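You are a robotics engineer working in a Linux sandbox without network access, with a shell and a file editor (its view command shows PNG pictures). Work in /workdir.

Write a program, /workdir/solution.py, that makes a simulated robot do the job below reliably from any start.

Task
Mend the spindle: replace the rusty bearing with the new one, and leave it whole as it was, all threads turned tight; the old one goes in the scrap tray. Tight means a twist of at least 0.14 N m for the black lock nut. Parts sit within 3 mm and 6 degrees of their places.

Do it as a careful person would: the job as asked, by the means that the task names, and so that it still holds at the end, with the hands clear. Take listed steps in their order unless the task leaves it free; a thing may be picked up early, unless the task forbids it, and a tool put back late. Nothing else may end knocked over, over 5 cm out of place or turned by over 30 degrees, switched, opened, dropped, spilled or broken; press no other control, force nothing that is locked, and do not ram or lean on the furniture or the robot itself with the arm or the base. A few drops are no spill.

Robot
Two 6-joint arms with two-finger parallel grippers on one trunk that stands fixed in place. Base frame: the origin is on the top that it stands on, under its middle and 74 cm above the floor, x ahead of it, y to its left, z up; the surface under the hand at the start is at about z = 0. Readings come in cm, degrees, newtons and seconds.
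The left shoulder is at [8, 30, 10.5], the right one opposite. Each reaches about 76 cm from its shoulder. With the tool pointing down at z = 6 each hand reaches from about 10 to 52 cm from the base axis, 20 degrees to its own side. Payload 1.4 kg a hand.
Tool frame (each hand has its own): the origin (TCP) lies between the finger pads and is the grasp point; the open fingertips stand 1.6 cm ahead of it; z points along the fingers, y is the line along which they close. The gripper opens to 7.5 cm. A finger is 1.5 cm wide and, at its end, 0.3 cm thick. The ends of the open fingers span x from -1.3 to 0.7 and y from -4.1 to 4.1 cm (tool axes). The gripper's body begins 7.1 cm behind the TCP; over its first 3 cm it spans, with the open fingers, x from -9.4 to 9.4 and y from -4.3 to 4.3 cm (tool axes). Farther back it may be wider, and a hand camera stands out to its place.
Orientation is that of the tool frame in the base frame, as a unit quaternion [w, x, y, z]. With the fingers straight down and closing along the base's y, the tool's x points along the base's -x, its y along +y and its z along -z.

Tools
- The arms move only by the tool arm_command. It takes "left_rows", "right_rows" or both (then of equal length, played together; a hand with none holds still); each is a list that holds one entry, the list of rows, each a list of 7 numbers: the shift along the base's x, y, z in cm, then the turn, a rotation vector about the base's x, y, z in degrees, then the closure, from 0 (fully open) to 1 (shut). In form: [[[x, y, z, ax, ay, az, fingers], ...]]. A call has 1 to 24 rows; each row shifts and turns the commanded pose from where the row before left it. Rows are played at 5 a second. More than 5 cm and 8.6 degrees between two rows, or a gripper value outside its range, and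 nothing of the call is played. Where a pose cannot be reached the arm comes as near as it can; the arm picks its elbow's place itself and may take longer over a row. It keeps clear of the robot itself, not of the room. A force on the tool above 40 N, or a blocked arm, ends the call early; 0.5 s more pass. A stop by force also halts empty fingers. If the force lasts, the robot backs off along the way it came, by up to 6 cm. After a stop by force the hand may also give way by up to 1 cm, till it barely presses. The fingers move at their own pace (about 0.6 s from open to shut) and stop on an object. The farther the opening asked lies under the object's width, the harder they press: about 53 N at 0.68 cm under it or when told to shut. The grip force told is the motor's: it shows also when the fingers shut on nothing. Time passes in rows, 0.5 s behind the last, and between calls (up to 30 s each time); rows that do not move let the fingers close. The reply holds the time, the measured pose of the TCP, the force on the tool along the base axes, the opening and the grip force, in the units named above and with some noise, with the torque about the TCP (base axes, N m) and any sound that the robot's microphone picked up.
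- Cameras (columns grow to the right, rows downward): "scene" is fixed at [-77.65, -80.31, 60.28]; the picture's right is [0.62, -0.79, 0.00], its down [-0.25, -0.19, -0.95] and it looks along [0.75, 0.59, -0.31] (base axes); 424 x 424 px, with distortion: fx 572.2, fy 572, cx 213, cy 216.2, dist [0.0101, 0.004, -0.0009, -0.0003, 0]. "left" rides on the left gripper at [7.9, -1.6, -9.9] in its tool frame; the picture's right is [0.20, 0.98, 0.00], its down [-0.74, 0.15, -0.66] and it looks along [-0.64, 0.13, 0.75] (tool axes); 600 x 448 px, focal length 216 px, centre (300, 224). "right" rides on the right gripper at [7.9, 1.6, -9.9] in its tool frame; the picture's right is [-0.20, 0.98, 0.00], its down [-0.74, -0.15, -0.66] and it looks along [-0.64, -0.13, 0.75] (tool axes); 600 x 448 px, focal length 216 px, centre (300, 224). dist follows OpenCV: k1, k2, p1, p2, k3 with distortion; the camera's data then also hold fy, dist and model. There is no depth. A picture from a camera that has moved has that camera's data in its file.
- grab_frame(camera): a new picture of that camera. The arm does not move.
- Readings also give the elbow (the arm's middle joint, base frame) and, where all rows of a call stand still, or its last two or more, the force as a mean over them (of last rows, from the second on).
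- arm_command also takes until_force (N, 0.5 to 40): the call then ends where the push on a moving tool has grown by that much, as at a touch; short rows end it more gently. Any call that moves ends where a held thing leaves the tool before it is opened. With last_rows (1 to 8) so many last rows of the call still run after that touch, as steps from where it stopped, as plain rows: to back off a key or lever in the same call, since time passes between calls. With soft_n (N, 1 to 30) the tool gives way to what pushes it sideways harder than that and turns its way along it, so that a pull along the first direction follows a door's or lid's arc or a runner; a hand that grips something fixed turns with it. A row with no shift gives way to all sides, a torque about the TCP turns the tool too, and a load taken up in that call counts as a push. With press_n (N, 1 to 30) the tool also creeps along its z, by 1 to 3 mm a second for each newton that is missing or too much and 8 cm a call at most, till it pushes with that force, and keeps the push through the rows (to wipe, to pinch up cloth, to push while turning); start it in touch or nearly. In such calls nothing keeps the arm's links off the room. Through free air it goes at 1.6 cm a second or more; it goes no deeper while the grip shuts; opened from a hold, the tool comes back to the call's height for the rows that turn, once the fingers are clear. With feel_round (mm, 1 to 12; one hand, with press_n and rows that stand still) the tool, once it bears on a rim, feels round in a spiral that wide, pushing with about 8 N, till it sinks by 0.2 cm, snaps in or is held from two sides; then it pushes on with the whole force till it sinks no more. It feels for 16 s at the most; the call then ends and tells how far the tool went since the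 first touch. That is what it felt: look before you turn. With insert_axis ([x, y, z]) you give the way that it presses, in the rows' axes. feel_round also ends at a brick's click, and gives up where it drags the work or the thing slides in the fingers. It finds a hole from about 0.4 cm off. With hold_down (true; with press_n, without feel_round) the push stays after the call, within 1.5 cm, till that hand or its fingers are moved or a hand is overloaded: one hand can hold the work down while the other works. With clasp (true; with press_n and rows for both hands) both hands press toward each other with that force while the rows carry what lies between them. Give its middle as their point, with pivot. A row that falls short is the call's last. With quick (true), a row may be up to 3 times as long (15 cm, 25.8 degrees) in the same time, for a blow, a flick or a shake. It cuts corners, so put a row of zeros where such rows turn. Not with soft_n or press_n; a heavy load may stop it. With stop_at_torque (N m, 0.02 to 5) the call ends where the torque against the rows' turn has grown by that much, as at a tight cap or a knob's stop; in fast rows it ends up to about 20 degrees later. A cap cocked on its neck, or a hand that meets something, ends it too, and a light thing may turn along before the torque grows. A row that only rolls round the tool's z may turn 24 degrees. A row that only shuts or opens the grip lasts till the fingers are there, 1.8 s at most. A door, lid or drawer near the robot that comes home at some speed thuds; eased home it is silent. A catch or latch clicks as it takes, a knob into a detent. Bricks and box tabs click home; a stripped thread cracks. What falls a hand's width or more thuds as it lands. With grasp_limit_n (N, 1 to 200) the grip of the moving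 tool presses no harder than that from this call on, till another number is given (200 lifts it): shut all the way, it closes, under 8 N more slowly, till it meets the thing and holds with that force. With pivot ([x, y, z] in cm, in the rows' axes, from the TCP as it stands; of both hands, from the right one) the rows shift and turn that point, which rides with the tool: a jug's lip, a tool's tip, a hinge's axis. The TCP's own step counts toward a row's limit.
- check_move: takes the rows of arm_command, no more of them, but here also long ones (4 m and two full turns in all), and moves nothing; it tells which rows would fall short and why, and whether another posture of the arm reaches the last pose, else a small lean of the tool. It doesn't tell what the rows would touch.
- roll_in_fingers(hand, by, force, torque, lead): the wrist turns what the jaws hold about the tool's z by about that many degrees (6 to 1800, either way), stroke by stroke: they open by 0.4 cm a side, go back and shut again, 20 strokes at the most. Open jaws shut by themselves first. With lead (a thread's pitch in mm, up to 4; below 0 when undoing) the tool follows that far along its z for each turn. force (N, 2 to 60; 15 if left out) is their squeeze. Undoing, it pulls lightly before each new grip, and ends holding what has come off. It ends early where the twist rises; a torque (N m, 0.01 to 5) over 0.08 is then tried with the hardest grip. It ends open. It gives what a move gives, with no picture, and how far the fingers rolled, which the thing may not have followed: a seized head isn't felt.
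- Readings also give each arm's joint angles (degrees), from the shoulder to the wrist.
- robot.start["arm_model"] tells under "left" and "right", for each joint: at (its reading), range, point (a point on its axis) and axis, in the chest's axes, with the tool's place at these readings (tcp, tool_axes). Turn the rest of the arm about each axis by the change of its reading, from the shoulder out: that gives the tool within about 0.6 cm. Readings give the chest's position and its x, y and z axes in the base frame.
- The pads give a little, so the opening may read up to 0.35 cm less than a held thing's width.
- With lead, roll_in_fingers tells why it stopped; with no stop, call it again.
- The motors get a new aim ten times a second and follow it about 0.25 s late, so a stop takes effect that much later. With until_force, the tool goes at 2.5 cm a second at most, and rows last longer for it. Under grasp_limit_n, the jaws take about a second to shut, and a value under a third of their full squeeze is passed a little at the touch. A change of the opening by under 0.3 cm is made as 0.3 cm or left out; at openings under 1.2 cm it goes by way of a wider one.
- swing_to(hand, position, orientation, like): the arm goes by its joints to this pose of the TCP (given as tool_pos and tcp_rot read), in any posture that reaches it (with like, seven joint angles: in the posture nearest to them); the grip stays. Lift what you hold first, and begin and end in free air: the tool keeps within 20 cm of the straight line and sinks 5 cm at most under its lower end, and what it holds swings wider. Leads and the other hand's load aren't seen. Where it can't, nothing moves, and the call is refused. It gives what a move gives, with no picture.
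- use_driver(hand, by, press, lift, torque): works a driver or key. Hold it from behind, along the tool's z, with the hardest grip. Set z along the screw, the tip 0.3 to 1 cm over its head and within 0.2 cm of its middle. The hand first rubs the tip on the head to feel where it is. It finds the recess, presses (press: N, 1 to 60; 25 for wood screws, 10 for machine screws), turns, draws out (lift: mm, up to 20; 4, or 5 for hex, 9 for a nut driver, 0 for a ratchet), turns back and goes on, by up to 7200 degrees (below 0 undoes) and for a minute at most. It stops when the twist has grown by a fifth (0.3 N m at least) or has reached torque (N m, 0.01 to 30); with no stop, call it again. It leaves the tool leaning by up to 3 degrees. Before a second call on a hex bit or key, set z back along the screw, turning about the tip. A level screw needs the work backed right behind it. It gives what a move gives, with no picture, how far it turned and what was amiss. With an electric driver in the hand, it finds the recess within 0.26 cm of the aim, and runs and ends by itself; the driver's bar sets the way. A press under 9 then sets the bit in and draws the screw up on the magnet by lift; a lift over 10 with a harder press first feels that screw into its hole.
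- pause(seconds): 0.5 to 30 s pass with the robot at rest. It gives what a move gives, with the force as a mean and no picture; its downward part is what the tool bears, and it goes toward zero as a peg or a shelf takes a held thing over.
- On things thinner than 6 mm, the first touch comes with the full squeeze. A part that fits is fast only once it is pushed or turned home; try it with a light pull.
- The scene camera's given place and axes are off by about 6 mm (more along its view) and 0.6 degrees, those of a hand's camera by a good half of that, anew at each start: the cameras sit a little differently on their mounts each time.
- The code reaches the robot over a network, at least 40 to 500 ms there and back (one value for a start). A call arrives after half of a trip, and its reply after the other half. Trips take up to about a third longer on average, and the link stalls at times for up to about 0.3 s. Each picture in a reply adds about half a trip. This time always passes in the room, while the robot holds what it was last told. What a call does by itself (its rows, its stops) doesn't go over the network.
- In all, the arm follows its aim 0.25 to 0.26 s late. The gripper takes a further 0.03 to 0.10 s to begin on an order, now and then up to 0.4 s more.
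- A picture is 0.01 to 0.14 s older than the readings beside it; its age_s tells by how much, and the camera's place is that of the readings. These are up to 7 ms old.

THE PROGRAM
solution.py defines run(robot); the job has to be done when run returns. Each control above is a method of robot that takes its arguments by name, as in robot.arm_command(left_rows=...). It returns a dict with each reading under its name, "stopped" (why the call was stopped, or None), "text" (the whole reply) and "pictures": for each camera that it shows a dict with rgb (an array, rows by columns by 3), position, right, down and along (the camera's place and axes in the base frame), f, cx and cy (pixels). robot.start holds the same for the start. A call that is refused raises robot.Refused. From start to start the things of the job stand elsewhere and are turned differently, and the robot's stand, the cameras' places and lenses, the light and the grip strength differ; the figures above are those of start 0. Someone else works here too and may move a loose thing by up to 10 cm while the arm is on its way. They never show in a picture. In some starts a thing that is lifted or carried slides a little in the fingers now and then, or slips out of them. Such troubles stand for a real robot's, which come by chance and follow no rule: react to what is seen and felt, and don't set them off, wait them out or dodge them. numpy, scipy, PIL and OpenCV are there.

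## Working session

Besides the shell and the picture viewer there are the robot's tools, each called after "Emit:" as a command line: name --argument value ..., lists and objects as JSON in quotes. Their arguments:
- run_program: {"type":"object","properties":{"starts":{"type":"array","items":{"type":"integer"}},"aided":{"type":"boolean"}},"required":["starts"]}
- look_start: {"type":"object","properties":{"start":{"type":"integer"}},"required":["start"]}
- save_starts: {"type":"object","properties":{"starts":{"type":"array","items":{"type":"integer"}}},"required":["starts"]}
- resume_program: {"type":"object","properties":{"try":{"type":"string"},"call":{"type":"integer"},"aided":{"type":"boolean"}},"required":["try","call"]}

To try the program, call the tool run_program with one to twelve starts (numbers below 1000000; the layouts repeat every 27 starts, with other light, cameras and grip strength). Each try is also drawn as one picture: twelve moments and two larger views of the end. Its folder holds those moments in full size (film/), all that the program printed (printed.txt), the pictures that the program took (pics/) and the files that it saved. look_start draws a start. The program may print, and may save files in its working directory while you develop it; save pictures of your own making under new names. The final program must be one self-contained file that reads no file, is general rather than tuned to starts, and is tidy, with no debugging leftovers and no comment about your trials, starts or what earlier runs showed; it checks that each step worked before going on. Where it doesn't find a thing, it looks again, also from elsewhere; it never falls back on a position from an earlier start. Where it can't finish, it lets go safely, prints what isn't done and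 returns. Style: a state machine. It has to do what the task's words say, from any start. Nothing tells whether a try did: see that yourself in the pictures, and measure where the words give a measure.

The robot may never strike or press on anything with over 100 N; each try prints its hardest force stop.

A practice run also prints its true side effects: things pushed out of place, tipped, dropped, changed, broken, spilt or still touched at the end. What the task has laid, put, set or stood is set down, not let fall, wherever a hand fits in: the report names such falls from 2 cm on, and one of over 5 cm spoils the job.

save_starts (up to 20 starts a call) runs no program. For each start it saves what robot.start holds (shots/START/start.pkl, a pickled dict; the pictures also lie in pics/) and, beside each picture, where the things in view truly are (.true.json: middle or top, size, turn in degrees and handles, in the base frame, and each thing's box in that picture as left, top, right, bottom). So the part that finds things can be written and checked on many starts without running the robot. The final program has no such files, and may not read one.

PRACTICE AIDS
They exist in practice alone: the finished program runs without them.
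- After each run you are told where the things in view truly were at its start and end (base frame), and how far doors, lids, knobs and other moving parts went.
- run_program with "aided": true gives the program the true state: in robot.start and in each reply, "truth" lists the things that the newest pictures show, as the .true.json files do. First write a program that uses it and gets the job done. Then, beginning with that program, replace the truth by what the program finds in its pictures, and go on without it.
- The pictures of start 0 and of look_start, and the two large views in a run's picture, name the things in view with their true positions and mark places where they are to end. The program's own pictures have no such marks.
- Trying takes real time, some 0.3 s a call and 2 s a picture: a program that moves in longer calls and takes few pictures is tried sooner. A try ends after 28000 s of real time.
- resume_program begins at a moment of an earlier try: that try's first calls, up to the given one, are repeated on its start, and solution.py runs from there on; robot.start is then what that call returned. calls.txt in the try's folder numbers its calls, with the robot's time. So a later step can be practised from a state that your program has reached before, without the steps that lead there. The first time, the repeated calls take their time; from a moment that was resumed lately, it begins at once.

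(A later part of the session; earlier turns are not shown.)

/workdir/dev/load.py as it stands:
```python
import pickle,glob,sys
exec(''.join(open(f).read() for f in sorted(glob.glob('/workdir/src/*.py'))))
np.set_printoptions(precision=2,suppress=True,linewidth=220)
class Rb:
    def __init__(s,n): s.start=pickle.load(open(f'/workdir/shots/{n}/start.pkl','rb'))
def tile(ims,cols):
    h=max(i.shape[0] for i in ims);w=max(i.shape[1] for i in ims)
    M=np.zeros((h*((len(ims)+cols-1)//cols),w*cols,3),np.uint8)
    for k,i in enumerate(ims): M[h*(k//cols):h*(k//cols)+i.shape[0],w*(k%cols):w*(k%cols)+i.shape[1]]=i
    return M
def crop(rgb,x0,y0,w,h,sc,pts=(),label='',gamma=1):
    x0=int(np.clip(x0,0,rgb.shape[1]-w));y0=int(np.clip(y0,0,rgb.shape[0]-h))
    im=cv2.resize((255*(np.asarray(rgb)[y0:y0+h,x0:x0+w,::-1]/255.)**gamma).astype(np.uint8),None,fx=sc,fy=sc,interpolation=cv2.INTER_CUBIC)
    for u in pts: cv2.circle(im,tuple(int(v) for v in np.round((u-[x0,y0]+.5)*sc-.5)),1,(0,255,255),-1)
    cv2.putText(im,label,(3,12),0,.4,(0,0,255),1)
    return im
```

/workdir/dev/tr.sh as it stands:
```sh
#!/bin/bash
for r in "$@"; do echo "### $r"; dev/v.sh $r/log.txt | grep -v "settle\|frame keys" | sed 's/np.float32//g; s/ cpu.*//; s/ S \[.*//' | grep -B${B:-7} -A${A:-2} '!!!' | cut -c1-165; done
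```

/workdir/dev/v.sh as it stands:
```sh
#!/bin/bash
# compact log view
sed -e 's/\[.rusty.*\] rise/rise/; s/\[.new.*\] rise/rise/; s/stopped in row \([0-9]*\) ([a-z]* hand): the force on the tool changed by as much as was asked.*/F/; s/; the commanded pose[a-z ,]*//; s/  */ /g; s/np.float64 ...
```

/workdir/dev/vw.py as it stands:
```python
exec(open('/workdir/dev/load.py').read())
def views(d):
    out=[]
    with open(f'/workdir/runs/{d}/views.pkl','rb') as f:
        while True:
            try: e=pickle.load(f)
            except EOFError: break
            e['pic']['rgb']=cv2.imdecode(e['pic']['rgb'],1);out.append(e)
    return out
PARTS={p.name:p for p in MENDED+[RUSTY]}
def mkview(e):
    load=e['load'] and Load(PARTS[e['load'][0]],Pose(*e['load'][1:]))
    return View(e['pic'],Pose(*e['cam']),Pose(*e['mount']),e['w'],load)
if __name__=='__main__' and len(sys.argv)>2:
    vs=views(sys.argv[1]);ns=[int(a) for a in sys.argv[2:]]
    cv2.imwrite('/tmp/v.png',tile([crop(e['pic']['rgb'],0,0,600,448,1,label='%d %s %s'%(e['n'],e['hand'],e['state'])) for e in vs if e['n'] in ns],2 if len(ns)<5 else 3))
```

Emit:
run_program --starts '[154,155,156,157,158,159,161,162,163,164,165,166]'

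```text
start 154: the program ran to its end; ended at 905 s after 501 calls; force stops 0; side effects: none; picture: runs/064_start154/film.png
truly, at the start (base frame, cm): new bearing middle [21.2, 5.2, 0.7], turned 179.0 degrees; steel spacer sleeve middle [14.0, -5.0, 9.3], turned -90.0 degrees; red bearing middle [14.0, -5.0, 10.6], turned -90.0 degrees; black flinger ring middle [14.0, -5.0, 11.7], turned -90.0 degrees; toothed pulley middle [14.0, -5.0, 12.9], turned -90.0 degrees; brass thrust collar middle [14.0, -5.0, 14.1], turned -90.0 degrees; black lock nut middle [14.0, -5.0, 15.2], turned -90.0 degrees; rusty bearing middle [14.0, -5.0, 7.9], turned -90.0 degrees; scrap top [21.0, -35.0, 0.4], turned -90.0 degrees; oil can middle [47.0, 40.0, 9.3], turned -90.0 degrees; scrap tray middle [21.0, -35.0, 1.5], turned -90.0 degrees; yellow-marked valve body middle [34.5, -53.0, 2.5], turned -90.0 degrees; leaflet middle [46.3, -3.9, 13.3], turned -96.0 degrees
truly, at the end (base frame, cm): new bearing middle [14.0, -5.0, 7.9], turned 144.0 degrees; steel spacer sleeve middle [14.0, -5.0, 9.3], turned -90.0 degrees; red bearing middle [14.0, -5.0, 10.6], turned -90.0 degrees; black flinger ring middle [14.0, -5.0, 11.7], turned -92.0 degrees; toothed pulley middle [14.0, -5.0, 12.9], turned -90.0 degrees; brass thrust collar middle [14.0, -5.0, 14.1], turned -91.0 degrees; black lock nut middle [14.0, -5.0, 15.2], turned 158.0 degrees; rusty bearing middle [20.7, -35.0, 1.1], turned 156.0 degrees; scrap top [21.0, -35.0, 0.4], turned -90.0 degrees; scrap tray middle [21.0, -35.0, 1.5], turned -90.0 degrees; oil can middle [47.0, 40.0, 9.3], turned -90.0 degrees; yellow-marked valve body middle [34.5, -53.0, 2.5], turned -90.0 degrees; leaflet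 middle [46.3, -3.9, 13.3], turned -96.0 degrees
pick: the new bearing is not where it was
The spindle is mended and the rusty bearing is in the scrap tray.

start 155: the program ran to its end; ended at 1194 s after 586 calls; force stops 0; side effects: none; picture: runs/064_start155/film.png
truly, at the start (base frame, cm): new bearing middle [16.6, 23.5, 0.7], turned 79.0 degrees; steel spacer sleeve middle [14.0, 5.0, 9.3], turned -90.0 degrees; red bearing middle [14.0, 5.0, 10.6], turned -90.0 degrees; black flinger ring middle [14.0, 5.0, 11.7], turned -90.0 degrees; toothed pulley middle [14.0, 5.0, 12.9], turned -90.0 degrees; brass thrust collar middle [14.0, 5.0, 14.1], turned -90.0 degrees; black lock nut middle [14.0, 5.0, 15.2], turned -90.0 degrees; rusty bearing middle [14.0, 5.0, 7.9], turned -90.0 degrees; scrap top [21.0, -25.0, 0.4], turned -90.0 degrees; scrap tray middle [21.0, -25.0, 1.5], turned -90.0 degrees; yellow-marked valve body middle [34.5, -43.0, 2.5], turned -90.0 degrees; oil can middle [47.0, 50.0, 9.3], turned -90.0 degrees; leaflet middle [44.7, -6.6, 13.3], turned -78.0 degrees
truly, at the end (base frame, cm): new bearing middle [14.0, 5.0, 7.9], turned -1.0 degrees; black flinger ring middle [14.0, 5.0, 11.7], turned -92.0 degrees; toothed pulley middle [14.0, 5.0, 12.9], turned -158.0 degrees; brass thrust collar middle [14.0, 5.0, 14.1], turned -91.0 degrees; black lock nut middle [14.0, 5.0, 15.2], turned 167.0 degrees; rusty bearing middle [20.7, -25.2, 1.1], turned 176.0 degrees; scrap top [21.0, -25.0, 0.4], turned -90.0 degrees; scrap tray middle [21.0, -25.0, 1.5], turned -90.0 degrees; yellow-marked valve body middle [34.5, -43.0, 2.5], turned -90.0 degrees; oil can middle [47.0, 50.0, 9.3], turned -90.0 degrees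; leaflet middle [44.7, -6.6, 13.3], turned -78.0 degrees
put_on: the left arm was stopped on its way
The spindle is mended and the rusty bearing is in the scrap tray.

start 156: the program ran to its end; ended at 840 s after 488 calls; force stops 0; side effects: none; picture: runs/064_start156/film.png
truly, at the start (base frame, cm): steel spacer sleeve middle [14.0, 5.0, 9.3], turned -90.0 degrees; red bearing middle [14.0, 5.0, 10.6], turned -90.0 degrees; black flinger ring middle [14.0, 5.0, 11.7], turned -90.0 degrees; toothed pulley middle [14.0, 5.0, 12.9], turned -90.0 degrees; brass thrust collar middle [14.0, 5.0, 14.1], turned -90.0 degrees; black lock nut middle [14.0, 5.0, 15.2], turned -90.0 degrees; rusty bearing middle [14.0, 5.0, 7.9], turned -90.0 degrees; scrap top [21.0, -25.0, 0.4], turned -90.0 degrees; yellow-marked valve body middle [34.5, -43.0, 2.5], turned -90.0 degrees; oil can middle [47.0, 50.0, 9.3], turned -90.0 degrees; leaflet middle [46.4, 9.0, 13.3], turned -102.0 degrees; scrap tray middle [21.0, -25.0, 1.5], turned -90.0 degrees
truly, at the end (base frame, cm): new bearing middle [14.0, 5.0, 7.9], turned -4.0 degrees; steel spacer sleeve middle [14.0, 5.0, 9.3], turned -89.0 degrees; red bearing middle [14.0, 5.0, 10.6], turned -89.0 degrees; black flinger ring middle [14.0, 5.0, 11.7], turned -89.0 degrees; toothed pulley middle [14.0, 5.0, 12.9], turned -89.0 degrees; brass thrust collar middle [14.0, 5.0, 14.1], turned -89.0 degrees; black lock nut middle [14.0, 5.0, 15.2], turned 161.0 degrees; rusty bearing middle [20.8, -25.2, 1.1], turned 177.0 degrees; scrap top [21.0, -25.0, 0.4], turned -90.0 degrees; scrap tray middle [21.0, -25.0, 1.5], turned -90.0 degrees; yellow-marked valve body middle [34.5, -43.0, 2.5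], turned -90.0 degrees; leaflet middle [46.4, 9.0, 13.3], turned -102.0 degrees; oil can middle [47.0, 50.0, 9.3], turned -90.0 degrees
The spindle is mended and the rusty bearing is in the scrap tray.

start 157: the program ran to its end; ended at 1059 s after 532 calls; force stops 0; side effects: none; picture: runs/064_start157/film.png
truly, at the start (base frame, cm): new bearing middle [23.7, 15.6, 0.7], turned -34.0 degrees; steel spacer sleeve middle [14.0, 5.0, 9.3], turned -90.0 degrees; red bearing middle [14.0, 5.0, 10.6], turned -90.0 degrees; black flinger ring middle [14.0, 5.0, 11.7], turned -90.0 degrees; toothed pulley middle [14.0, 5.0, 12.9], turned -90.0 degrees; brass thrust collar middle [14.0, 5.0, 14.1], turned -90.0 degrees; black lock nut middle [14.0, 5.0, 15.2], turned -90.0 degrees; rusty bearing middle [14.0, 5.0, 7.9], turned -90.0 degrees; scrap top [21.0, -25.0, 0.4], turned -90.0 degrees; yellow-marked valve body middle [34.5, -43.0, 2.5], turned -90.0 degrees; leaflet middle [41.6, 13.9, 13.3], turned -93.0 degrees; scrap tray middle [21.0, -25.0, 1.5], turned -90.0 degrees; oil can middle [47.0, 50.0, 9.3], turned -90.0 degrees
truly, at the end (base frame, cm): new bearing middle [14.0, 5.0, 7.9], turned -66.0 degrees; steel spacer sleeve middle [14.0, 5.0, 9.3], turned -89.0 degrees; red bearing middle [14.0, 5.0, 10.6], turned -89.0 degrees; black flinger ring middle [14.0, 5.0, 11.7], turned -84.0 degrees; toothed pulley middle [14.0, 5.0, 12.9], turned -95.0 degrees; brass thrust collar middle [14.0, 5.0, 14.1], turned -95.0 degrees; black lock nut middle [14.0, 5.0, 15.2], turned 157.0 degrees; rusty bearing middle [20.8, -25.2, 1.1], turned 175.0 degrees; scrap top [21.0, -25.0, 0.4], turned -90.0 degrees; scrap tray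 middle [21.0, -25.0, 1.5], turned -90.0 degrees; yellow-marked valve body middle [34.5, -43.0, 2.5], turned -90.0 degrees; leaflet middle [41.6, 13.9, 13.3], turned -93.0 degrees; oil can middle [47.0, 50.0, 9.3], turned -90.0 degrees
pick: the flinger ring is not where it was
The spindle is mended and the rusty bearing is in the scrap tray.

start 158: the program ran to its end; ended at 896 s after 505 calls; force stops 0; side effects: none; picture: runs/064_start158/film.png
truly, at the start (base frame, cm): new bearing middle [15.6, 17.4, 0.7], turned -16.0 degrees; steel spacer sleeve middle [14.0, 5.0, 9.3], turned -90.0 degrees; red bearing middle [14.0, 5.0, 10.6], turned -90.0 degrees; black flinger ring middle [14.0, 5.0, 11.7], turned -90.0 degrees; toothed pulley middle [14.0, 5.0, 12.9], turned -90.0 degrees; brass thrust collar middle [14.0, 5.0, 14.1], turned -90.0 degrees; black lock nut middle [14.0, 5.0, 15.2], turned -90.0 degrees; rusty bearing middle [14.0, 5.0, 7.9], turned -90.0 degrees; scrap top [21.0, -25.0, 0.4], turned -90.0 degrees; yellow-marked valve body middle [34.5, -43.0, 2.5], turned -90.0 degrees; oil can middle [47.0, 50.0, 9.3], turned -90.0 degrees; scrap tray middle [21.0, -25.0, 1.5], turned -90.0 degrees; leaflet middle [43.2, 0.3, 13.3], turned -83.0 degrees
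truly, at the end (base frame, cm): new bearing middle [14.0, 5.0, 7.9], turned -72.0 degrees; black flinger ring middle [14.0, 5.0, 11.7], turned -88.0 degrees; toothed pulley middle [14.0, 5.0, 12.9], turned -90.0 degrees; brass thrust collar middle [14.0, 5.0, 14.1], turned -90.0 degrees; black lock nut middle [14.0, 5.0, 15.2], turned 173.0 degrees; rusty bearing middle [20.9, -25.2, 1.1], turned 176.0 degrees; scrap top [21.0, -25.0, 0.4], turned -90.0 degrees; scrap tray middle [21.0, -25.0, 1.5], turned -90.0 degrees; yellow-marked valve body middle [34.5, -43.0, 2.5], turned -90.0 degrees; oil can middle [47.0, 50.0, 9.3], turned -90.0 degrees; leaflet middle [43.2, 0.3, 13.3], turned -83.0 degrees
pick: the new bearing is not where it was
The spindle is mended and the rusty bearing is in the scrap tray.

start 159: the program ran to its end; ended at 783 s after 392 calls; force stops 0; side effects: none; picture: runs/064_start159/film.png
truly, at the start (base frame, cm): new bearing middle [12.7, 13.6, 0.7], turned -10.0 degrees; steel spacer sleeve middle [14.0, -5.0, 9.3], turned -90.0 degrees; red bearing middle [14.0, -5.0, 10.6], turned -90.0 degrees; black flinger ring middle [14.0, -5.0, 11.7], turned -90.0 degrees; toothed pulley middle [14.0, -5.0, 12.9], turned -90.0 degrees; brass thrust collar middle [14.0, -5.0, 14.1], turned -90.0 degrees; black lock nut middle [14.0, -5.0, 15.2], turned -90.0 degrees; rusty bearing middle [14.0, -5.0, 7.9], turned -90.0 degrees; scrap top [21.0, -35.0, 0.4], turned -90.0 degrees; oil can middle [47.0, 40.0, 9.3], turned -90.0 degrees; scrap tray middle [21.0, -35.0, 1.5], turned -90.0 degrees; yellow-marked valve body middle [34.5, -53.0, 2.5], turned -90.0 degrees; leaflet middle [37.5, 3.3, 13.3], turned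 -90.0 degrees
truly, at the end (base frame, cm): new bearing middle [14.0, -5.0, 7.9], turned -41.0 degrees; red bearing middle [33.3, 45.2, 0.6], turned 14.0 degrees; black flinger ring middle [20.8, 49.4, 0.5], turned 36.0 degrees; toothed pulley middle [26.3, 43.3, 0.8], turned 17.0 degrees; brass thrust collar middle [29.3, 36.7, 0.4], turned 0.0 degrees; black lock nut middle [19.4, 10.9, 0.6], turned -172.0 degrees; rusty bearing middle [21.0, -35.3, 1.1], turned 155.0 degrees; scrap top [21.0, -35.0, 0.4], turned -90.0 degrees; scrap tray middle [21.0, -35.0, 1.5], turned -90.0 degrees; oil can middle [47.0, 40.0, 9.3], turned -90.0 degrees; yellow-marked valve body middle [34.5, -53.0, 2.5], turned -90.0 degrees; leaflet middle [37.5, 3.3, 13.3], turned -90.0 degrees
put_on: the spacer sleeve is not on the shaft
pick: the spacer sleeve is not where it was
pick: a pose is out of the right arm's reach
pick: a pose is out of the right arm's reach
pick: a pose is out of the right arm's reach
pick: a pose is out of the right arm's reach
pick: a pose is out of the right arm's reach
Not done: the spacer sleeve is not on the spindle; the red bearing is not on the spindle; the flinger ring is not on the spindle; the toothed pulley is not on the spindle; the thrust collar is not on the spindle; the lock nut is not on the spindle; the lock nut has not been tightened.

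start 161: the program ran to its end; ended at 942 s after 504 calls; force stops 0; side effects: none; picture: runs/064_start161/film.png
truly, at the start (base frame, cm): new bearing middle [28.0, 19.4, 0.7], turned 155.0 degrees; steel spacer sleeve middle [14.0, -5.0, 9.3], turned -90.0 degrees; red bearing middle [14.0, -5.0, 10.6], turned -90.0 degrees; black flinger ring middle [14.0, -5.0, 11.7], turned -90.0 degrees; toothed pulley middle [14.0, -5.0, 12.9], turned -90.0 degrees; brass thrust collar middle [14.0, -5.0, 14.1], turned -90.0 degrees; black lock nut middle [14.0, -5.0, 15.2], turned -90.0 degrees; rusty bearing middle [14.0, -5.0, 7.9], turned -90.0 degrees; scrap top [21.0, -35.0, 0.4], turned -90.0 degrees; oil can middle [47.0, 40.0, 9.3], turned -90.0 degrees; scrap tray middle [21.0, -35.0, 1.5], turned -90.0 degrees; leaflet middle [44.9, -17.1, 13.3], turned -101.0 degrees; yellow-marked valve body middle [34.5, -53.0, 2.5], turned -90.0 degrees
truly, at the end (base frame, cm): new bearing middle [14.0, -5.0, 7.9], turned 103.0 degrees; steel spacer sleeve middle [14.0, -5.0, 9.3], turned -92.0 degrees; red bearing middle [14.0, -5.0, 10.6], turned -91.0 degrees; black flinger ring middle [14.0, -5.0, 11.7], turned -93.0 degrees; toothed pulley middle [14.0, -5.0, 12.9], turned -92.0 degrees; brass thrust collar middle [14.0, -5.0, 14.1], turned -91.0 degrees; black lock nut middle [14.0, -5.0, 15.2], turned 170.0 degrees; rusty bearing middle [20.5, -34.8, 1.1], turned 137.0 degrees; scrap top [21.0, -35.0, 0.4], turned -90.0 degrees; scrap tray middle [21.0, -35.0, 1.5], turned -90.0 degrees; leaflet middle [44.9, -17.1, 13.3], turned -101.0 degrees; oil can middle [47.0, 40.0, 9.3], turned -90.0 degrees; yellow-marked valve body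 middle [34.5, -53.0, 2.5], turned -90.0 degrees
The spindle is mended and the rusty bearing is in the scrap tray.

start 162: the program ran to its end; ended at 1041 s after 509 calls; force stops 0; side effects: none; picture: runs/064_start162/film.png
truly, at the start (base frame, cm): new bearing middle [24.2, 21.0, 0.7], turned 67.0 degrees; steel spacer sleeve middle [14.0, -5.0, 9.3], turned -90.0 degrees; red bearing middle [14.0, -5.0, 10.6], turned -90.0 degrees; black flinger ring middle [14.0, -5.0, 11.7], turned -90.0 degrees; toothed pulley middle [14.0, -5.0, 12.9], turned -90.0 degrees; brass thrust collar middle [14.0, -5.0, 14.1], turned -90.0 degrees; black lock nut middle [14.0, -5.0, 15.2], turned -90.0 degrees; rusty bearing middle [14.0, -5.0, 7.9], turned -90.0 degrees; scrap top [21.0, -35.0, 0.4], turned -90.0 degrees; oil can middle [47.0, 40.0, 9.3], turned -90.0 degrees; scrap tray middle [21.0, -35.0, 1.5], turned -90.0 degrees; leaflet middle [44.6, -13.8, 13.3], turned -106.0 degrees; yellow-marked valve body middle [34.5, -53.0, 2.5], turned -90.0 degrees
truly, at the end (base frame, cm): new bearing middle [14.0, -5.0, 7.9], turned -44.0 degrees; steel spacer sleeve middle [14.0, -5.0, 9.3], turned -91.0 degrees; red bearing middle [14.0, -5.0, 10.6], turned -91.0 degrees; black flinger ring middle [14.0, -5.0, 11.7], turned -92.0 degrees; toothed pulley middle [14.0, -5.0, 12.9], turned -91.0 degrees; brass thrust collar middle [14.0, -5.0, 14.1], turned -92.0 degrees; black lock nut middle [14.0, -5.0, 15.2], turned 162.0 degrees; rusty bearing middle [20.9, -35.0, 1.1], turned 142.0 degrees; scrap top [21.0, -35.0, 0.4], turned -90.0 degrees; scrap tray middle [21.0, -35.0, 1.5], turned -90.0 degrees; leaflet middle [44.6, -13.8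, 13.3], turned -106.0 degrees; oil can middle [47.0, 40.0, 9.3], turned -90.0 degrees; yellow-marked valve body middle [34.5, -53.0, 2.5], turned -90.0 degrees
pick: the new bearing is not where it was
The spindle is mended and the rusty bearing is in the scrap tray.

start 163: the program ran to its end; ended at 990 s after 525 calls; force stops 0; side effects: none; picture: runs/064_start163/film.png
truly, at the start (base frame, cm): new bearing middle [7.5, 8.2, 0.7], turned 159.0 degrees; steel spacer sleeve middle [14.0, -5.0, 9.3], turned -90.0 degrees; red bearing middle [14.0, -5.0, 10.6], turned -90.0 degrees; black flinger ring middle [14.0, -5.0, 11.7], turned -90.0 degrees; toothed pulley middle [14.0, -5.0, 12.9], turned -90.0 degrees; brass thrust collar middle [14.0, -5.0, 14.1], turned -90.0 degrees; black lock nut middle [14.0, -5.0, 15.2], turned -90.0 degrees; rusty bearing middle [14.0, -5.0, 7.9], turned -90.0 degrees; scrap top [21.0, -35.0, 0.4], turned -90.0 degrees; oil can middle [47.0, 40.0, 9.3], turned -90.0 degrees; scrap tray middle [21.0, -35.0, 1.5], turned -90.0 degrees; leaflet middle [45.0, -8.4, 13.3], turned -102.0 degrees; yellow-marked valve body middle [34.5, -53.0, 2.5], turned -90.0 degrees
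truly, at the end (base frame, cm): new bearing middle [14.0, -5.0, 7.9], turned 148.0 degrees; steel spacer sleeve middle [14.0, -5.0, 9.3], turned -90.0 degrees; red bearing middle [14.0, -5.0, 10.6], turned -70.0 degrees; black flinger ring middle [14.0, -5.0, 11.7], turned -90.0 degrees; toothed pulley middle [14.0, -5.0, 12.9], turned -90.0 degrees; brass thrust collar middle [14.0, -5.0, 14.1], turned -89.0 degrees; black lock nut middle [14.0, -5.0, 15.2], turned 164.0 degrees; rusty bearing middle [20.6, -35.3, 1.1], turned 139.0 degrees; scrap top [21.0, -35.0, 0.4], turned -90.0 degrees; scrap tray middle [21.0, -35.0, 1.5], turned -90.0 degrees; oil can middle [47.0, 40.0, 9.3], turned -90.0 degrees; yellow-marked valve body middle [34.5, -53.0, 2.5], turned -90.0 degrees; leaflet middle [45.0, -8.4, 13.3], turned -102.0 degrees
The spindle is mended and the rusty bearing is in the scrap tray.

start 164: the program ran to its end; ended at 1133 s after 544 calls; force stops 0; side effects: none; picture: runs/064_start164/film.png
truly, at the start (base frame, cm): new bearing middle [5.1, 15.5, 0.7], turned 68.0 degrees; steel spacer sleeve middle [14.0, -5.0, 9.3], turned -90.0 degrees; red bearing middle [14.0, -5.0, 10.6], turned -90.0 degrees; black flinger ring middle [14.0, -5.0, 11.7], turned -90.0 degrees; toothed pulley middle [14.0, -5.0, 12.9], turned -90.0 degrees; brass thrust collar middle [14.0, -5.0, 14.1], turned -90.0 degrees; black lock nut middle [14.0, -5.0, 15.2], turned -90.0 degrees; rusty bearing middle [14.0, -5.0, 7.9], turned -90.0 degrees; oil can middle [47.0, 40.0, 9.3], turned -90.0 degrees; scrap tray middle [21.0, -35.0, 1.5], turned -90.0 degrees; yellow-marked valve body middle [34.5, -53.0, 2.5], turned -90.0 degrees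; leaflet middle [43.7, 6.1, 13.3], turned -95.0 degrees
truly, at the end (base frame, cm): new bearing middle [14.0, -5.0, 7.9], turned 52.0 degrees; steel spacer sleeve middle [14.0, -5.0, 9.3], turned -91.0 degrees; red bearing middle [14.0, -5.0, 10.6], turned -92.0 degrees; black flinger ring middle [14.0, -5.0, 11.7], turned -92.0 degrees; toothed pulley middle [14.0, -5.0, 12.9], turned -90.0 degrees; brass thrust collar middle [14.0, -5.0, 14.1], turned -92.0 degrees; black lock nut middle [14.0, -5.0, 15.2], turned 165.0 degrees; rusty bearing middle [20.8, -35.2, 1.1], turned 156.0 degrees; scrap top [21.0, -35.0, 0.4], turned -90.0 degrees; scrap tray middle [21.0, -35.0, 1.5], turned -90.0 degrees; oil can middle [47.0, 40.0, 9.3], turned -90.0 degrees; yellow-marked valve body middle [34.5, -53.0, 2.5], turned -90.0 degrees; leaflet middle [43.7, 6.1, 13.3], turned -95.0 degrees
The spindle is mended and the rusty bearing is in the scrap tray.

start 165: the program ran to its end; ended at 930 s after 556 calls; force stops 0; side effects: none; picture: runs/064_start165/film.png
truly, at the start (base frame, cm): new bearing middle [4.9, 14.9, 0.7], turned -21.0 degrees; steel spacer sleeve middle [14.0, 5.0, 9.3], turned -90.0 degrees; red bearing middle [14.0, 5.0, 10.6], turned -90.0 degrees; black flinger ring middle [14.0, 5.0, 11.7], turned -90.0 degrees; toothed pulley middle [14.0, 5.0, 12.9], turned -90.0 degrees; brass thrust collar middle [14.0, 5.0, 14.1], turned -90.0 degrees; black lock nut middle [14.0, 5.0, 15.2], turned -90.0 degrees; rusty bearing middle [14.0, 5.0, 7.9], turned -90.0 degrees; scrap tray middle [21.0, -25.0, 1.5], turned -90.0 degrees; yellow-marked valve body middle [34.5, -43.0, 2.5], turned -90.0 degrees; oil can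 middle [47.0, 50.0, 9.3], turned -90.0 degrees; leaflet middle [40.8, -3.0, 13.3], turned -82.0 degrees
truly, at the end (base frame, cm): new bearing middle [14.0, 5.0, 7.9], turned -19.0 degrees; steel spacer sleeve middle [14.0, 5.0, 9.3], turned -87.0 degrees; red bearing middle [14.0, 5.0, 10.6], turned -90.0 degrees; black flinger ring middle [14.0, 5.0, 11.7], turned -87.0 degrees; toothed pulley middle [14.0, 5.0, 12.9], turned -90.0 degrees; brass thrust collar middle [14.0, 5.0, 14.1], turned -89.0 degrees; black lock nut middle [14.0, 5.0, 15.2], turned 163.0 degrees; rusty bearing middle [20.5, -25.3, 1.1], turned 178.0 degrees; scrap top [21.0, -25.0, 0.4], turned -90.0 degrees; scrap tray middle [21.0, -25.0, 1.5], turned -90.0 degrees; yellow-marked valve body middle [34.5, -43.0, 2.5], turned -90.0 degrees; oil can middle [47.0, 50.0, 9.3], turned -90.0 degrees; leaflet middle [40.8, -3.0, 13.3], turned -82.0 degrees
The spindle is mended and the rusty bearing is in the scrap tray.

start 166: the program ran to its end; ended at 1050 s after 521 calls; force stops 0; side effects: none; picture: runs/064_start166/film.png
truly, at the start (base frame, cm): new bearing middle [23.3, 3.6, 0.7], turned -91.0 degrees; steel spacer sleeve middle [14.0, -10.0, 9.3], turned -90.0 degrees; red bearing middle [14.0, -10.0, 10.6], turned -90.0 degrees; black flinger ring middle [14.0, -10.0, 11.7], turned -90.0 degrees; toothed pulley middle [14.0, -10.0, 12.9], turned -90.0 degrees; brass thrust collar middle [14.0, -10.0, 14.1], turned -90.0 degrees; black lock nut middle [14.0, -10.0, 15.2], turned -90.0 degrees; rusty bearing middle [14.0, -10.0, 7.9], turned -90.0 degrees; scrap top [21.0, -40.0, 0.4], turned -90.0 degrees; oil can middle [47.0, 35.0, 9.3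], turned -90.0 degrees; scrap tray middle [21.0, -40.0, 1.5], turned -90.0 degrees; leaflet middle [42.8, -10.8, 13.3], turned -81.0 degrees; yellow-marked valve body middle [34.5, -58.0, 2.5], turned -90.0 degrees
truly, at the end (base frame, cm): new bearing middle [14.0, -10.0, 7.9], turned -111.0 degrees; steel spacer sleeve middle [14.0, -10.0, 9.3], turned -90.0 degrees; red bearing middle [14.0, -10.0, 10.6], turned -91.0 degrees; black flinger ring middle [14.0, -10.0, 11.7], turned -92.0 degrees; toothed pulley middle [14.0, -10.0, 12.9], turned -91.0 degrees; brass thrust collar middle [14.0, -10.0, 14.1], turned -92.0 degrees; black lock nut middle [14.0, -10.0, 15.2], turned 169.0 degrees; rusty bearing middle [20.4, -39.8, 1.1], turned 148.0 degrees; scrap top [21.0, -40.0, 0.4], turned -90.0 degrees; scrap tray middle [21.0, -40.0, 1.5], turned -90.0 degrees; oil can middle [47.0, 35.0, 9.3], turned -90.0 degrees; leaflet middle [42.8, -10.8, 13.3], turned -81.0 degrees; yellow-marked valve body middle [34.5, -58.0, 2.5], turned -90.0 degrees
pick: the new bearing is not where it was
take_off: the fingers did not get round the flinger ring
pick: the new bearing is not where it was
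The spindle is mended and the rusty bearing is in the scrap tray.
```

```bash
cd /workdir && dev/v.sh runs/064_start159/log.txt | sed 's/ cpu.*//; s/ S \[.*//' | grep -B26 -A48 "sleeve is not on the shaft" | cut -c1-210; B=6 A=6 dev/tr.sh runs/064_start155 | head -16
```

```text
 spindle 307 True sup 0.77/518 [-0.02 0.07 0.03 0.23 -0.01 -0.14]
 held 307 True rate 0.63 sup 0.57/80 [-0.42 -0.05 -0.37 -1.48] p [0.64 -0.06 1.58] pitch 20.4 load-S [-1.66 2.35 15.71] lag [0.64 -0.75 0.01] F [-2.1 2.6 1.1] w 2.77/47 
 settle 312 5 miss [-1.48 1.81 -0.26]
 spindle 313 True sup 0.76/515 [0.01 0.13 0.02 0.42 -0.15 -0.24]
 held 313 True rate 0.67 sup 0.66/79 [0.08 0. -0.1 1.07] p [0.6 -0.06 1.7] pitch 21.4 load-S [-1.61 2.12 16.27] lag [2.35 -2.55 0.62] F [-5.4 4.8 2.] w 2.77/49 
 settle 318 5 miss [-1.5 1.85 -0.39]
 slide 319 True None miss [-1.59 2. -0.15] load-S [-1.75 2.18 14.58] lag [2.25 -1.93 0.3] F [-4.1 2.6 3.8] w 2.77/48
 slide 320 True None miss [-1.64 2.09 -0.11] load-S [-1.81 2.29 13.28] lag [2.3 -2. -0.11] F [-3.9 0.9 6.9] w 2.77/48
 slide 321 True None miss [-1.44 2.26 -0.43] load-S [-1.58 2.49 11.66] lag [2.08 -2.15 -0.03] F [-4.8 4.3 3.] w 2.77/48
 slide 322 True None miss [-0.8 2.47 -0.88] load-S [-0.89 2.74 9.59] lag [1.46 -2.37 0.38] F [-3.1 3.7 2.9] w 2.77/48
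 slide 323 True None miss [-0.79 2.54 1.02] load-S [-0.85 2.72 9.41] lag [1.44 -2.39 -0.95] F [-3.2 4.3 11.7] w 2.77/48
 feel 0.25 load-S [-0.88 2.71 9.43] lag [1.32 -2.87 -0.43] F [-4.7 10.3 5.6] w 2.77/48
 slide 325 True None miss [-0.78 2.53 1.13] load-S [-0.84 2.72 9.36] lag [1.38 -2.38 -1.96] F [-3.6 7. 13.] w 2.77/48
 feel 0.33 load-S [-0.81 2.73 9.41] lag [1.34 -2.87 -0.47] F [-4.2 12.2 4.9] w 2.77/48
 slide 327 True None miss [-0.76 2.54 1.12] load-S [-0.82 2.73 9.33] lag [1.26 -2.43 -1.95] F [-3.8 7.2 13.] w 2.77/48
 feel 0.41 load-S [-0.77 2.76 9.4] lag [1.16 -2.44 -0.58] F [-2.6 10.6 5.4] w 2.77/48
 slide 329 True None miss [-0.77 2.55 1.14] load-S [-0.82 2.75 9.34] lag [1.25 -2.44 -1.97] F [-3.2 7.6 14.5] w 2.77/48
 feel 0.25 load-S [-0.79 2.75 9.37] lag [1.3 -2.9 -0.46] F [-4.3 10.2 5.3] w 2.77/48
 slide 331 True None miss [-0.73 2.56 1.14] load-S [-0.77 2.76 9.32] lag [1.28 -2.43 -1.97] F [-3.1 6.5 13.4] w 2.77/48
 feel 0.33 load-S [-0.87 2.75 9.36] lag [0.96 -2.99 -0.46] F [-3. 11.5 5.2] w 2.77/48
 slide 333 True None miss [-0.75 2.56 1.13] load-S [-0.82 2.76 9.29] lag [1.01 -2.5 -1.96] F [-2.3 6.3 14.1] w 2.77/48
 feel 0.41 load-S [-0.77 2.78 9.33] lag [1.1 -2.47 -0.55] F [-3.2 10.2 4.] w 2.77/48
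 release load-S [-0.77 2.78 9.33] lag [1.1 -2.47 -0.55] F [-3.2 10.2 4.] w 2.77/48 lag6 -0.3 Tz -0.06
 STOP 336 None ["left hand out of reach, approached as far as the arm can: row 1 (row 1: the arm can't take that pose from this posture; short by 0.0 cm and 4.0 degrees)"]
 spindle 338 True sup 0.55/416 [-0.02 -0.08 -0.04 -0.03 -0.01 -0.08]
 shaft 338 spacer sleeve None rate 0.46 
!!! put_on: the spacer sleeve is not on the shaft
== recover call 338 t 675.7 left rise 0.00 load None
== find_part call 341 t 679.6 left rise 0.00 load None
 spindle 344 True sup 0.66/334 [0. -0.04 -0.01 0.07 0.03 -0.04]
 shaft 344 spacer sleeve None rate 0.50 
 match 350 spacer sleeve [27.83 43. -0.11] from [28.15 43.04 0.7] rate 0.65 sup 0.37/90 
 is_new False spacer sleeve [27.83 43. 0.59] None
 match 352 spacer sleeve [34.33 43.82 -0.13] from [33.75 43.02 0.7] rate 0.74 sup 0.50/64 
 is_new False spacer sleeve [34.33 43.82 0.57] None
 match 357 spacer sleeve [37.11 -59.46 -0.02] from [36.94 -59.09 0.7] rate 0.66 sup 0.51/90 
 is_new True spacer sleeve [37.11 -59.46 0.68] None
== pick call 357 t 722.0 right rise 0.00 load None
 plan (-24, (-95.0)) call 358
 match 361 spacer sleeve None from [37.11 -59.46 0.68] rate 0.14 sup 0.51/90 
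!!! pick: the spacer sleeve is not where it was
== recover call 361 t 732.6 right rise 0.00 load None
== find_part call 364 t 737.2 right rise 0.00 load None
 match 365 spacer sleeve [32. -53.01 0.14] from [32.73 -51.84 0.7] rate 0.89 sup 0.57/75 
 is_new False spacer sleeve [32. -53.01 0.84] None
 match 365 spacer sleeve [32. -53.01 0.15] from [33.23 -53.84 0.7] rate 0.89 sup 0.57/75 
 is_new False spacer sleeve [32. -53.01 0.85] None
 spindle 368 True sup 0.68/456 [-0.07 -0.03 -0.01 -0.1 0.1 0.1]
 shaft 368 spacer sleeve None rate 0.44 
 askew 368 spacer sleeve [20.62 7.8 1.39] [0.76 -0.64 0.12] 
 is_new False spacer sleeve [20.62 7.8 1.39] None
 askew 374 spacer sleeve [36. -57.82 1.88] [0.09 -0.03 1.] 
 is_new True spacer sleeve [36. -57.82 1.88] None
== pick call 374 t 765.0 right rise 0.00 load None
 plan (25, (-95.0)) call 375
!!! pick: a pose is out of the right arm's reach
== recover call 375 t 765.0 right rise 0.00 load None
== pick call 378 t 770.4 right rise 0.00 load None
 plan (25, (-95.0)) call 379
!!! pick: a pose is out of the right arm's reach
== recover call 379 t 770.4 right rise 0.00 load None
== pick call 382 t 773.8 right rise 0.00 load None
 plan (25, (-95.0)) call 383
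!!! pick: a pose is out of the right arm's reach
== recover call 383 t 773.8 right rise 0.00 load None
== pick call 386 t 777.1 right rise 0.00 load None
 plan (25, (-95.0)) call 387
!!! pick: a pose is out of the right arm's reach
== recover call 387 t 777.1 right rise 0.00 load None
== pick call 390 t 780.5 right rise 0.00 load None
 plan (25, (-95.0)) call 391
!!! pick: a pose is out of the right arm's reach
== give_up call 391 t 780.5 right rise 0.00 load None
!!! Not done: the spacer sleeve is not on the spindle; the red bearing is not on the spindle; the flinger ring is not on the spindle; the toothed pulley is not on the spindle; the thrust collar is not on the sp
END call 392 t 782.9 pics 84
### runs/064_start155
 slide 416 True 12 miss [-0.34 0.12 -0.29] tcp [29.08 37.35 1.6] lag [0.11 -0.11 -0.14] F [-0.1 0.4 2.] w 6.40/0
 grip toothed pulley dw -0.22 [0.16 0. 1.53] pitch 25.2
 held 422 True rate 0.75 sup 0.77/95 [0.05 0.02 0.08 0.05] p [0.08 0.02 1.48] pitch 25.2 load [29.71 37.21 2.47] lag [0.67 -0.02 0.9] F [-0.2 -0.3 -4.] w 4.38/50 
== put_on call 422 t 859.5 left rise 0.00 load toothed pulley
 STOP 423 stopped in row 8 (left hand): the held thing left the tool['heard: thud']
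 slide 423 False None miss [13.03 27.92 -0.03] load [26.94 34.12 17.17] lag [0. 0. 0.] F [-0.7 1.3 -0.1] w 3.53/0
!!! put_on: the left arm was stopped on its way
== recover call 423 t 862.5 left rise 0.00 load toothed pulley
 spans toothed pulley 3.53
== find_part call 426 t 866.0 left rise 0.00 load None
 spindle 429 True sup 0.69/543 [-0.03 0.05 0.02 0.14 0. 0.06]
 shaft 429 toothed pulley None rate 0.22 
 match 435 toothed pulley [14.85 45.6 0.17] from [14.44 45.73 0.8] rate 0.92 sup 0.83/113 
--
 shaft 569 lock nut [-0.08 0.08 14.6] rate 0.72 
```

```bash
cd /workdir && dev/v.sh runs/064_start159/log.txt | sed 's/ cpu.*//; s/ S \[.*//' | grep -B48 "sleeve is not on the shaft" | head -24 | cut -c1-230; python3 dev/vw.py 064_start159 $(dev/v.sh runs/064_start159/log.txt | grep "held" | tail -3 | awk '{print $2}') 338 344 357
```

```text
 settle 278 3 miss [-0.04 -0.01 0.02]
 slide 279 True None miss [0.02 -0.17 -0.26] load-S [0.02 -0.17 14.85] lag [-0.02 0.17 0.33] F [0.8 -3.2 1.4] w 4.59/54
 slide 280 True None miss [-0.03 -0.03 0.2] load-S [-0.03 -0.04 13.85] lag [0.05 0.04 0.19] F [0.5 -3.6 1.7] w 4.59/54
 slide 281 True None miss [-0.03 -0.02 -0.19] load-S [-0.03 -0.02 12.47] lag [0.11 0.06 0.37] F [1.2 -4.3 0.7] w 4.59/54
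 slide 282 True None miss [-0.03 -0.04 0.04] load-S [-0.03 -0.03 11.31] lag [0.14 0.09 0.33] F [0.7 -4.3 0.1] w 4.59/54
 slide 283 True None miss [-0.03 -0.04 -0.1] load-S [-0.04 -0.05 10.] lag [0.06 0.1 0.43] F [0.8 -5.2 0.4] w 4.59/54
 slide 284 True None miss [-0.11 -0.11 0.07] load-S [-0.11 -0.12 8.88] lag [0.08 0.02 -0.47] F [-0.4 -0.1 1.7] w 4.59/54
 slide 285 True None miss [-0.02 -0.08 -0.08] load-S [-0.03 -0.08 7.6] lag [0.32 0.16 -0.47] F [-1.8 -0.8 1.3] w 4.59/53
 slide 286 True None miss [-0.03 -0.11 0.52] load-S [-0.04 -0.13 7.28] lag [0.42 0.17 -0.95] F [-0.3 -2.2 6.2] w 4.59/54
 release load-S [-0.04 -0.13 7.28] lag [0.42 0.17 -0.95] F [-0.3 -2.2 6.2] w 4.59/54 lag6 -0.5 Tz 0.05
 spindle 290 True sup 0.72/415 [-0.03 -0.02 0.05 -0.04 0.08 0.]
 shaft 290 new bearing [0. 0. 7.15] rate 0.80 
== pick call 290 t 569.5 left rise 0.00 load None
 plan (25, (0.0)) call 291
 match 294 spacer sleeve [29.59 49.41 -0.29] from [29.62 49.35 0.53] rate 0.77 sup 0.80/90 
 match 296 spacer sleeve [29.61 49.44 -0.25] from [29.59 49.41 0.41] rate 0.71 sup 0.71/90 
 settle 299 3 miss [-0.07 -0.04 -0.22]
 slide 300 True 12 miss [-0.09 -0.13 -0.1] tcp [29.12 48.97 1.59] lag [0.09 -0.1 -0.32] F [-0.5 0. 5.9] w 4.79/0
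 settle 300 0 miss [-0.09 -0.13 -0.1]
 grip spacer sleeve dw -0.17 [-0.06 -0. 1.25] pitch 25.3
 held 304 True rate 0.73 sup 0.72/71 [-0.1 -0.01 -0.2 -3.46] p [0.11 -0.01 1.39] pitch 21.8 load [29.26 49.22 1.92] lag [0.43 0.13 1.05] F [-0.4 0.6 -2.2] w 2.80/49 
== put_on call 304 t 589.9 left rise 0.00 load spacer sleeve
 spindle 307 True sup 0.77/518 [-0.02 0.07 0.03 0.23 -0.01 -0.14]
 held 307 True rate 0.63 sup 0.57/80 [-0.42 -0.05 -0.37 -1.48] p [0.64 -0.06 1.58] pitch 20.4 load-S [-1.66 2.35 15.71] lag [0.64 -0.75 0.01] F [-2.1 2.6 1.1] w 2.77/47 
```

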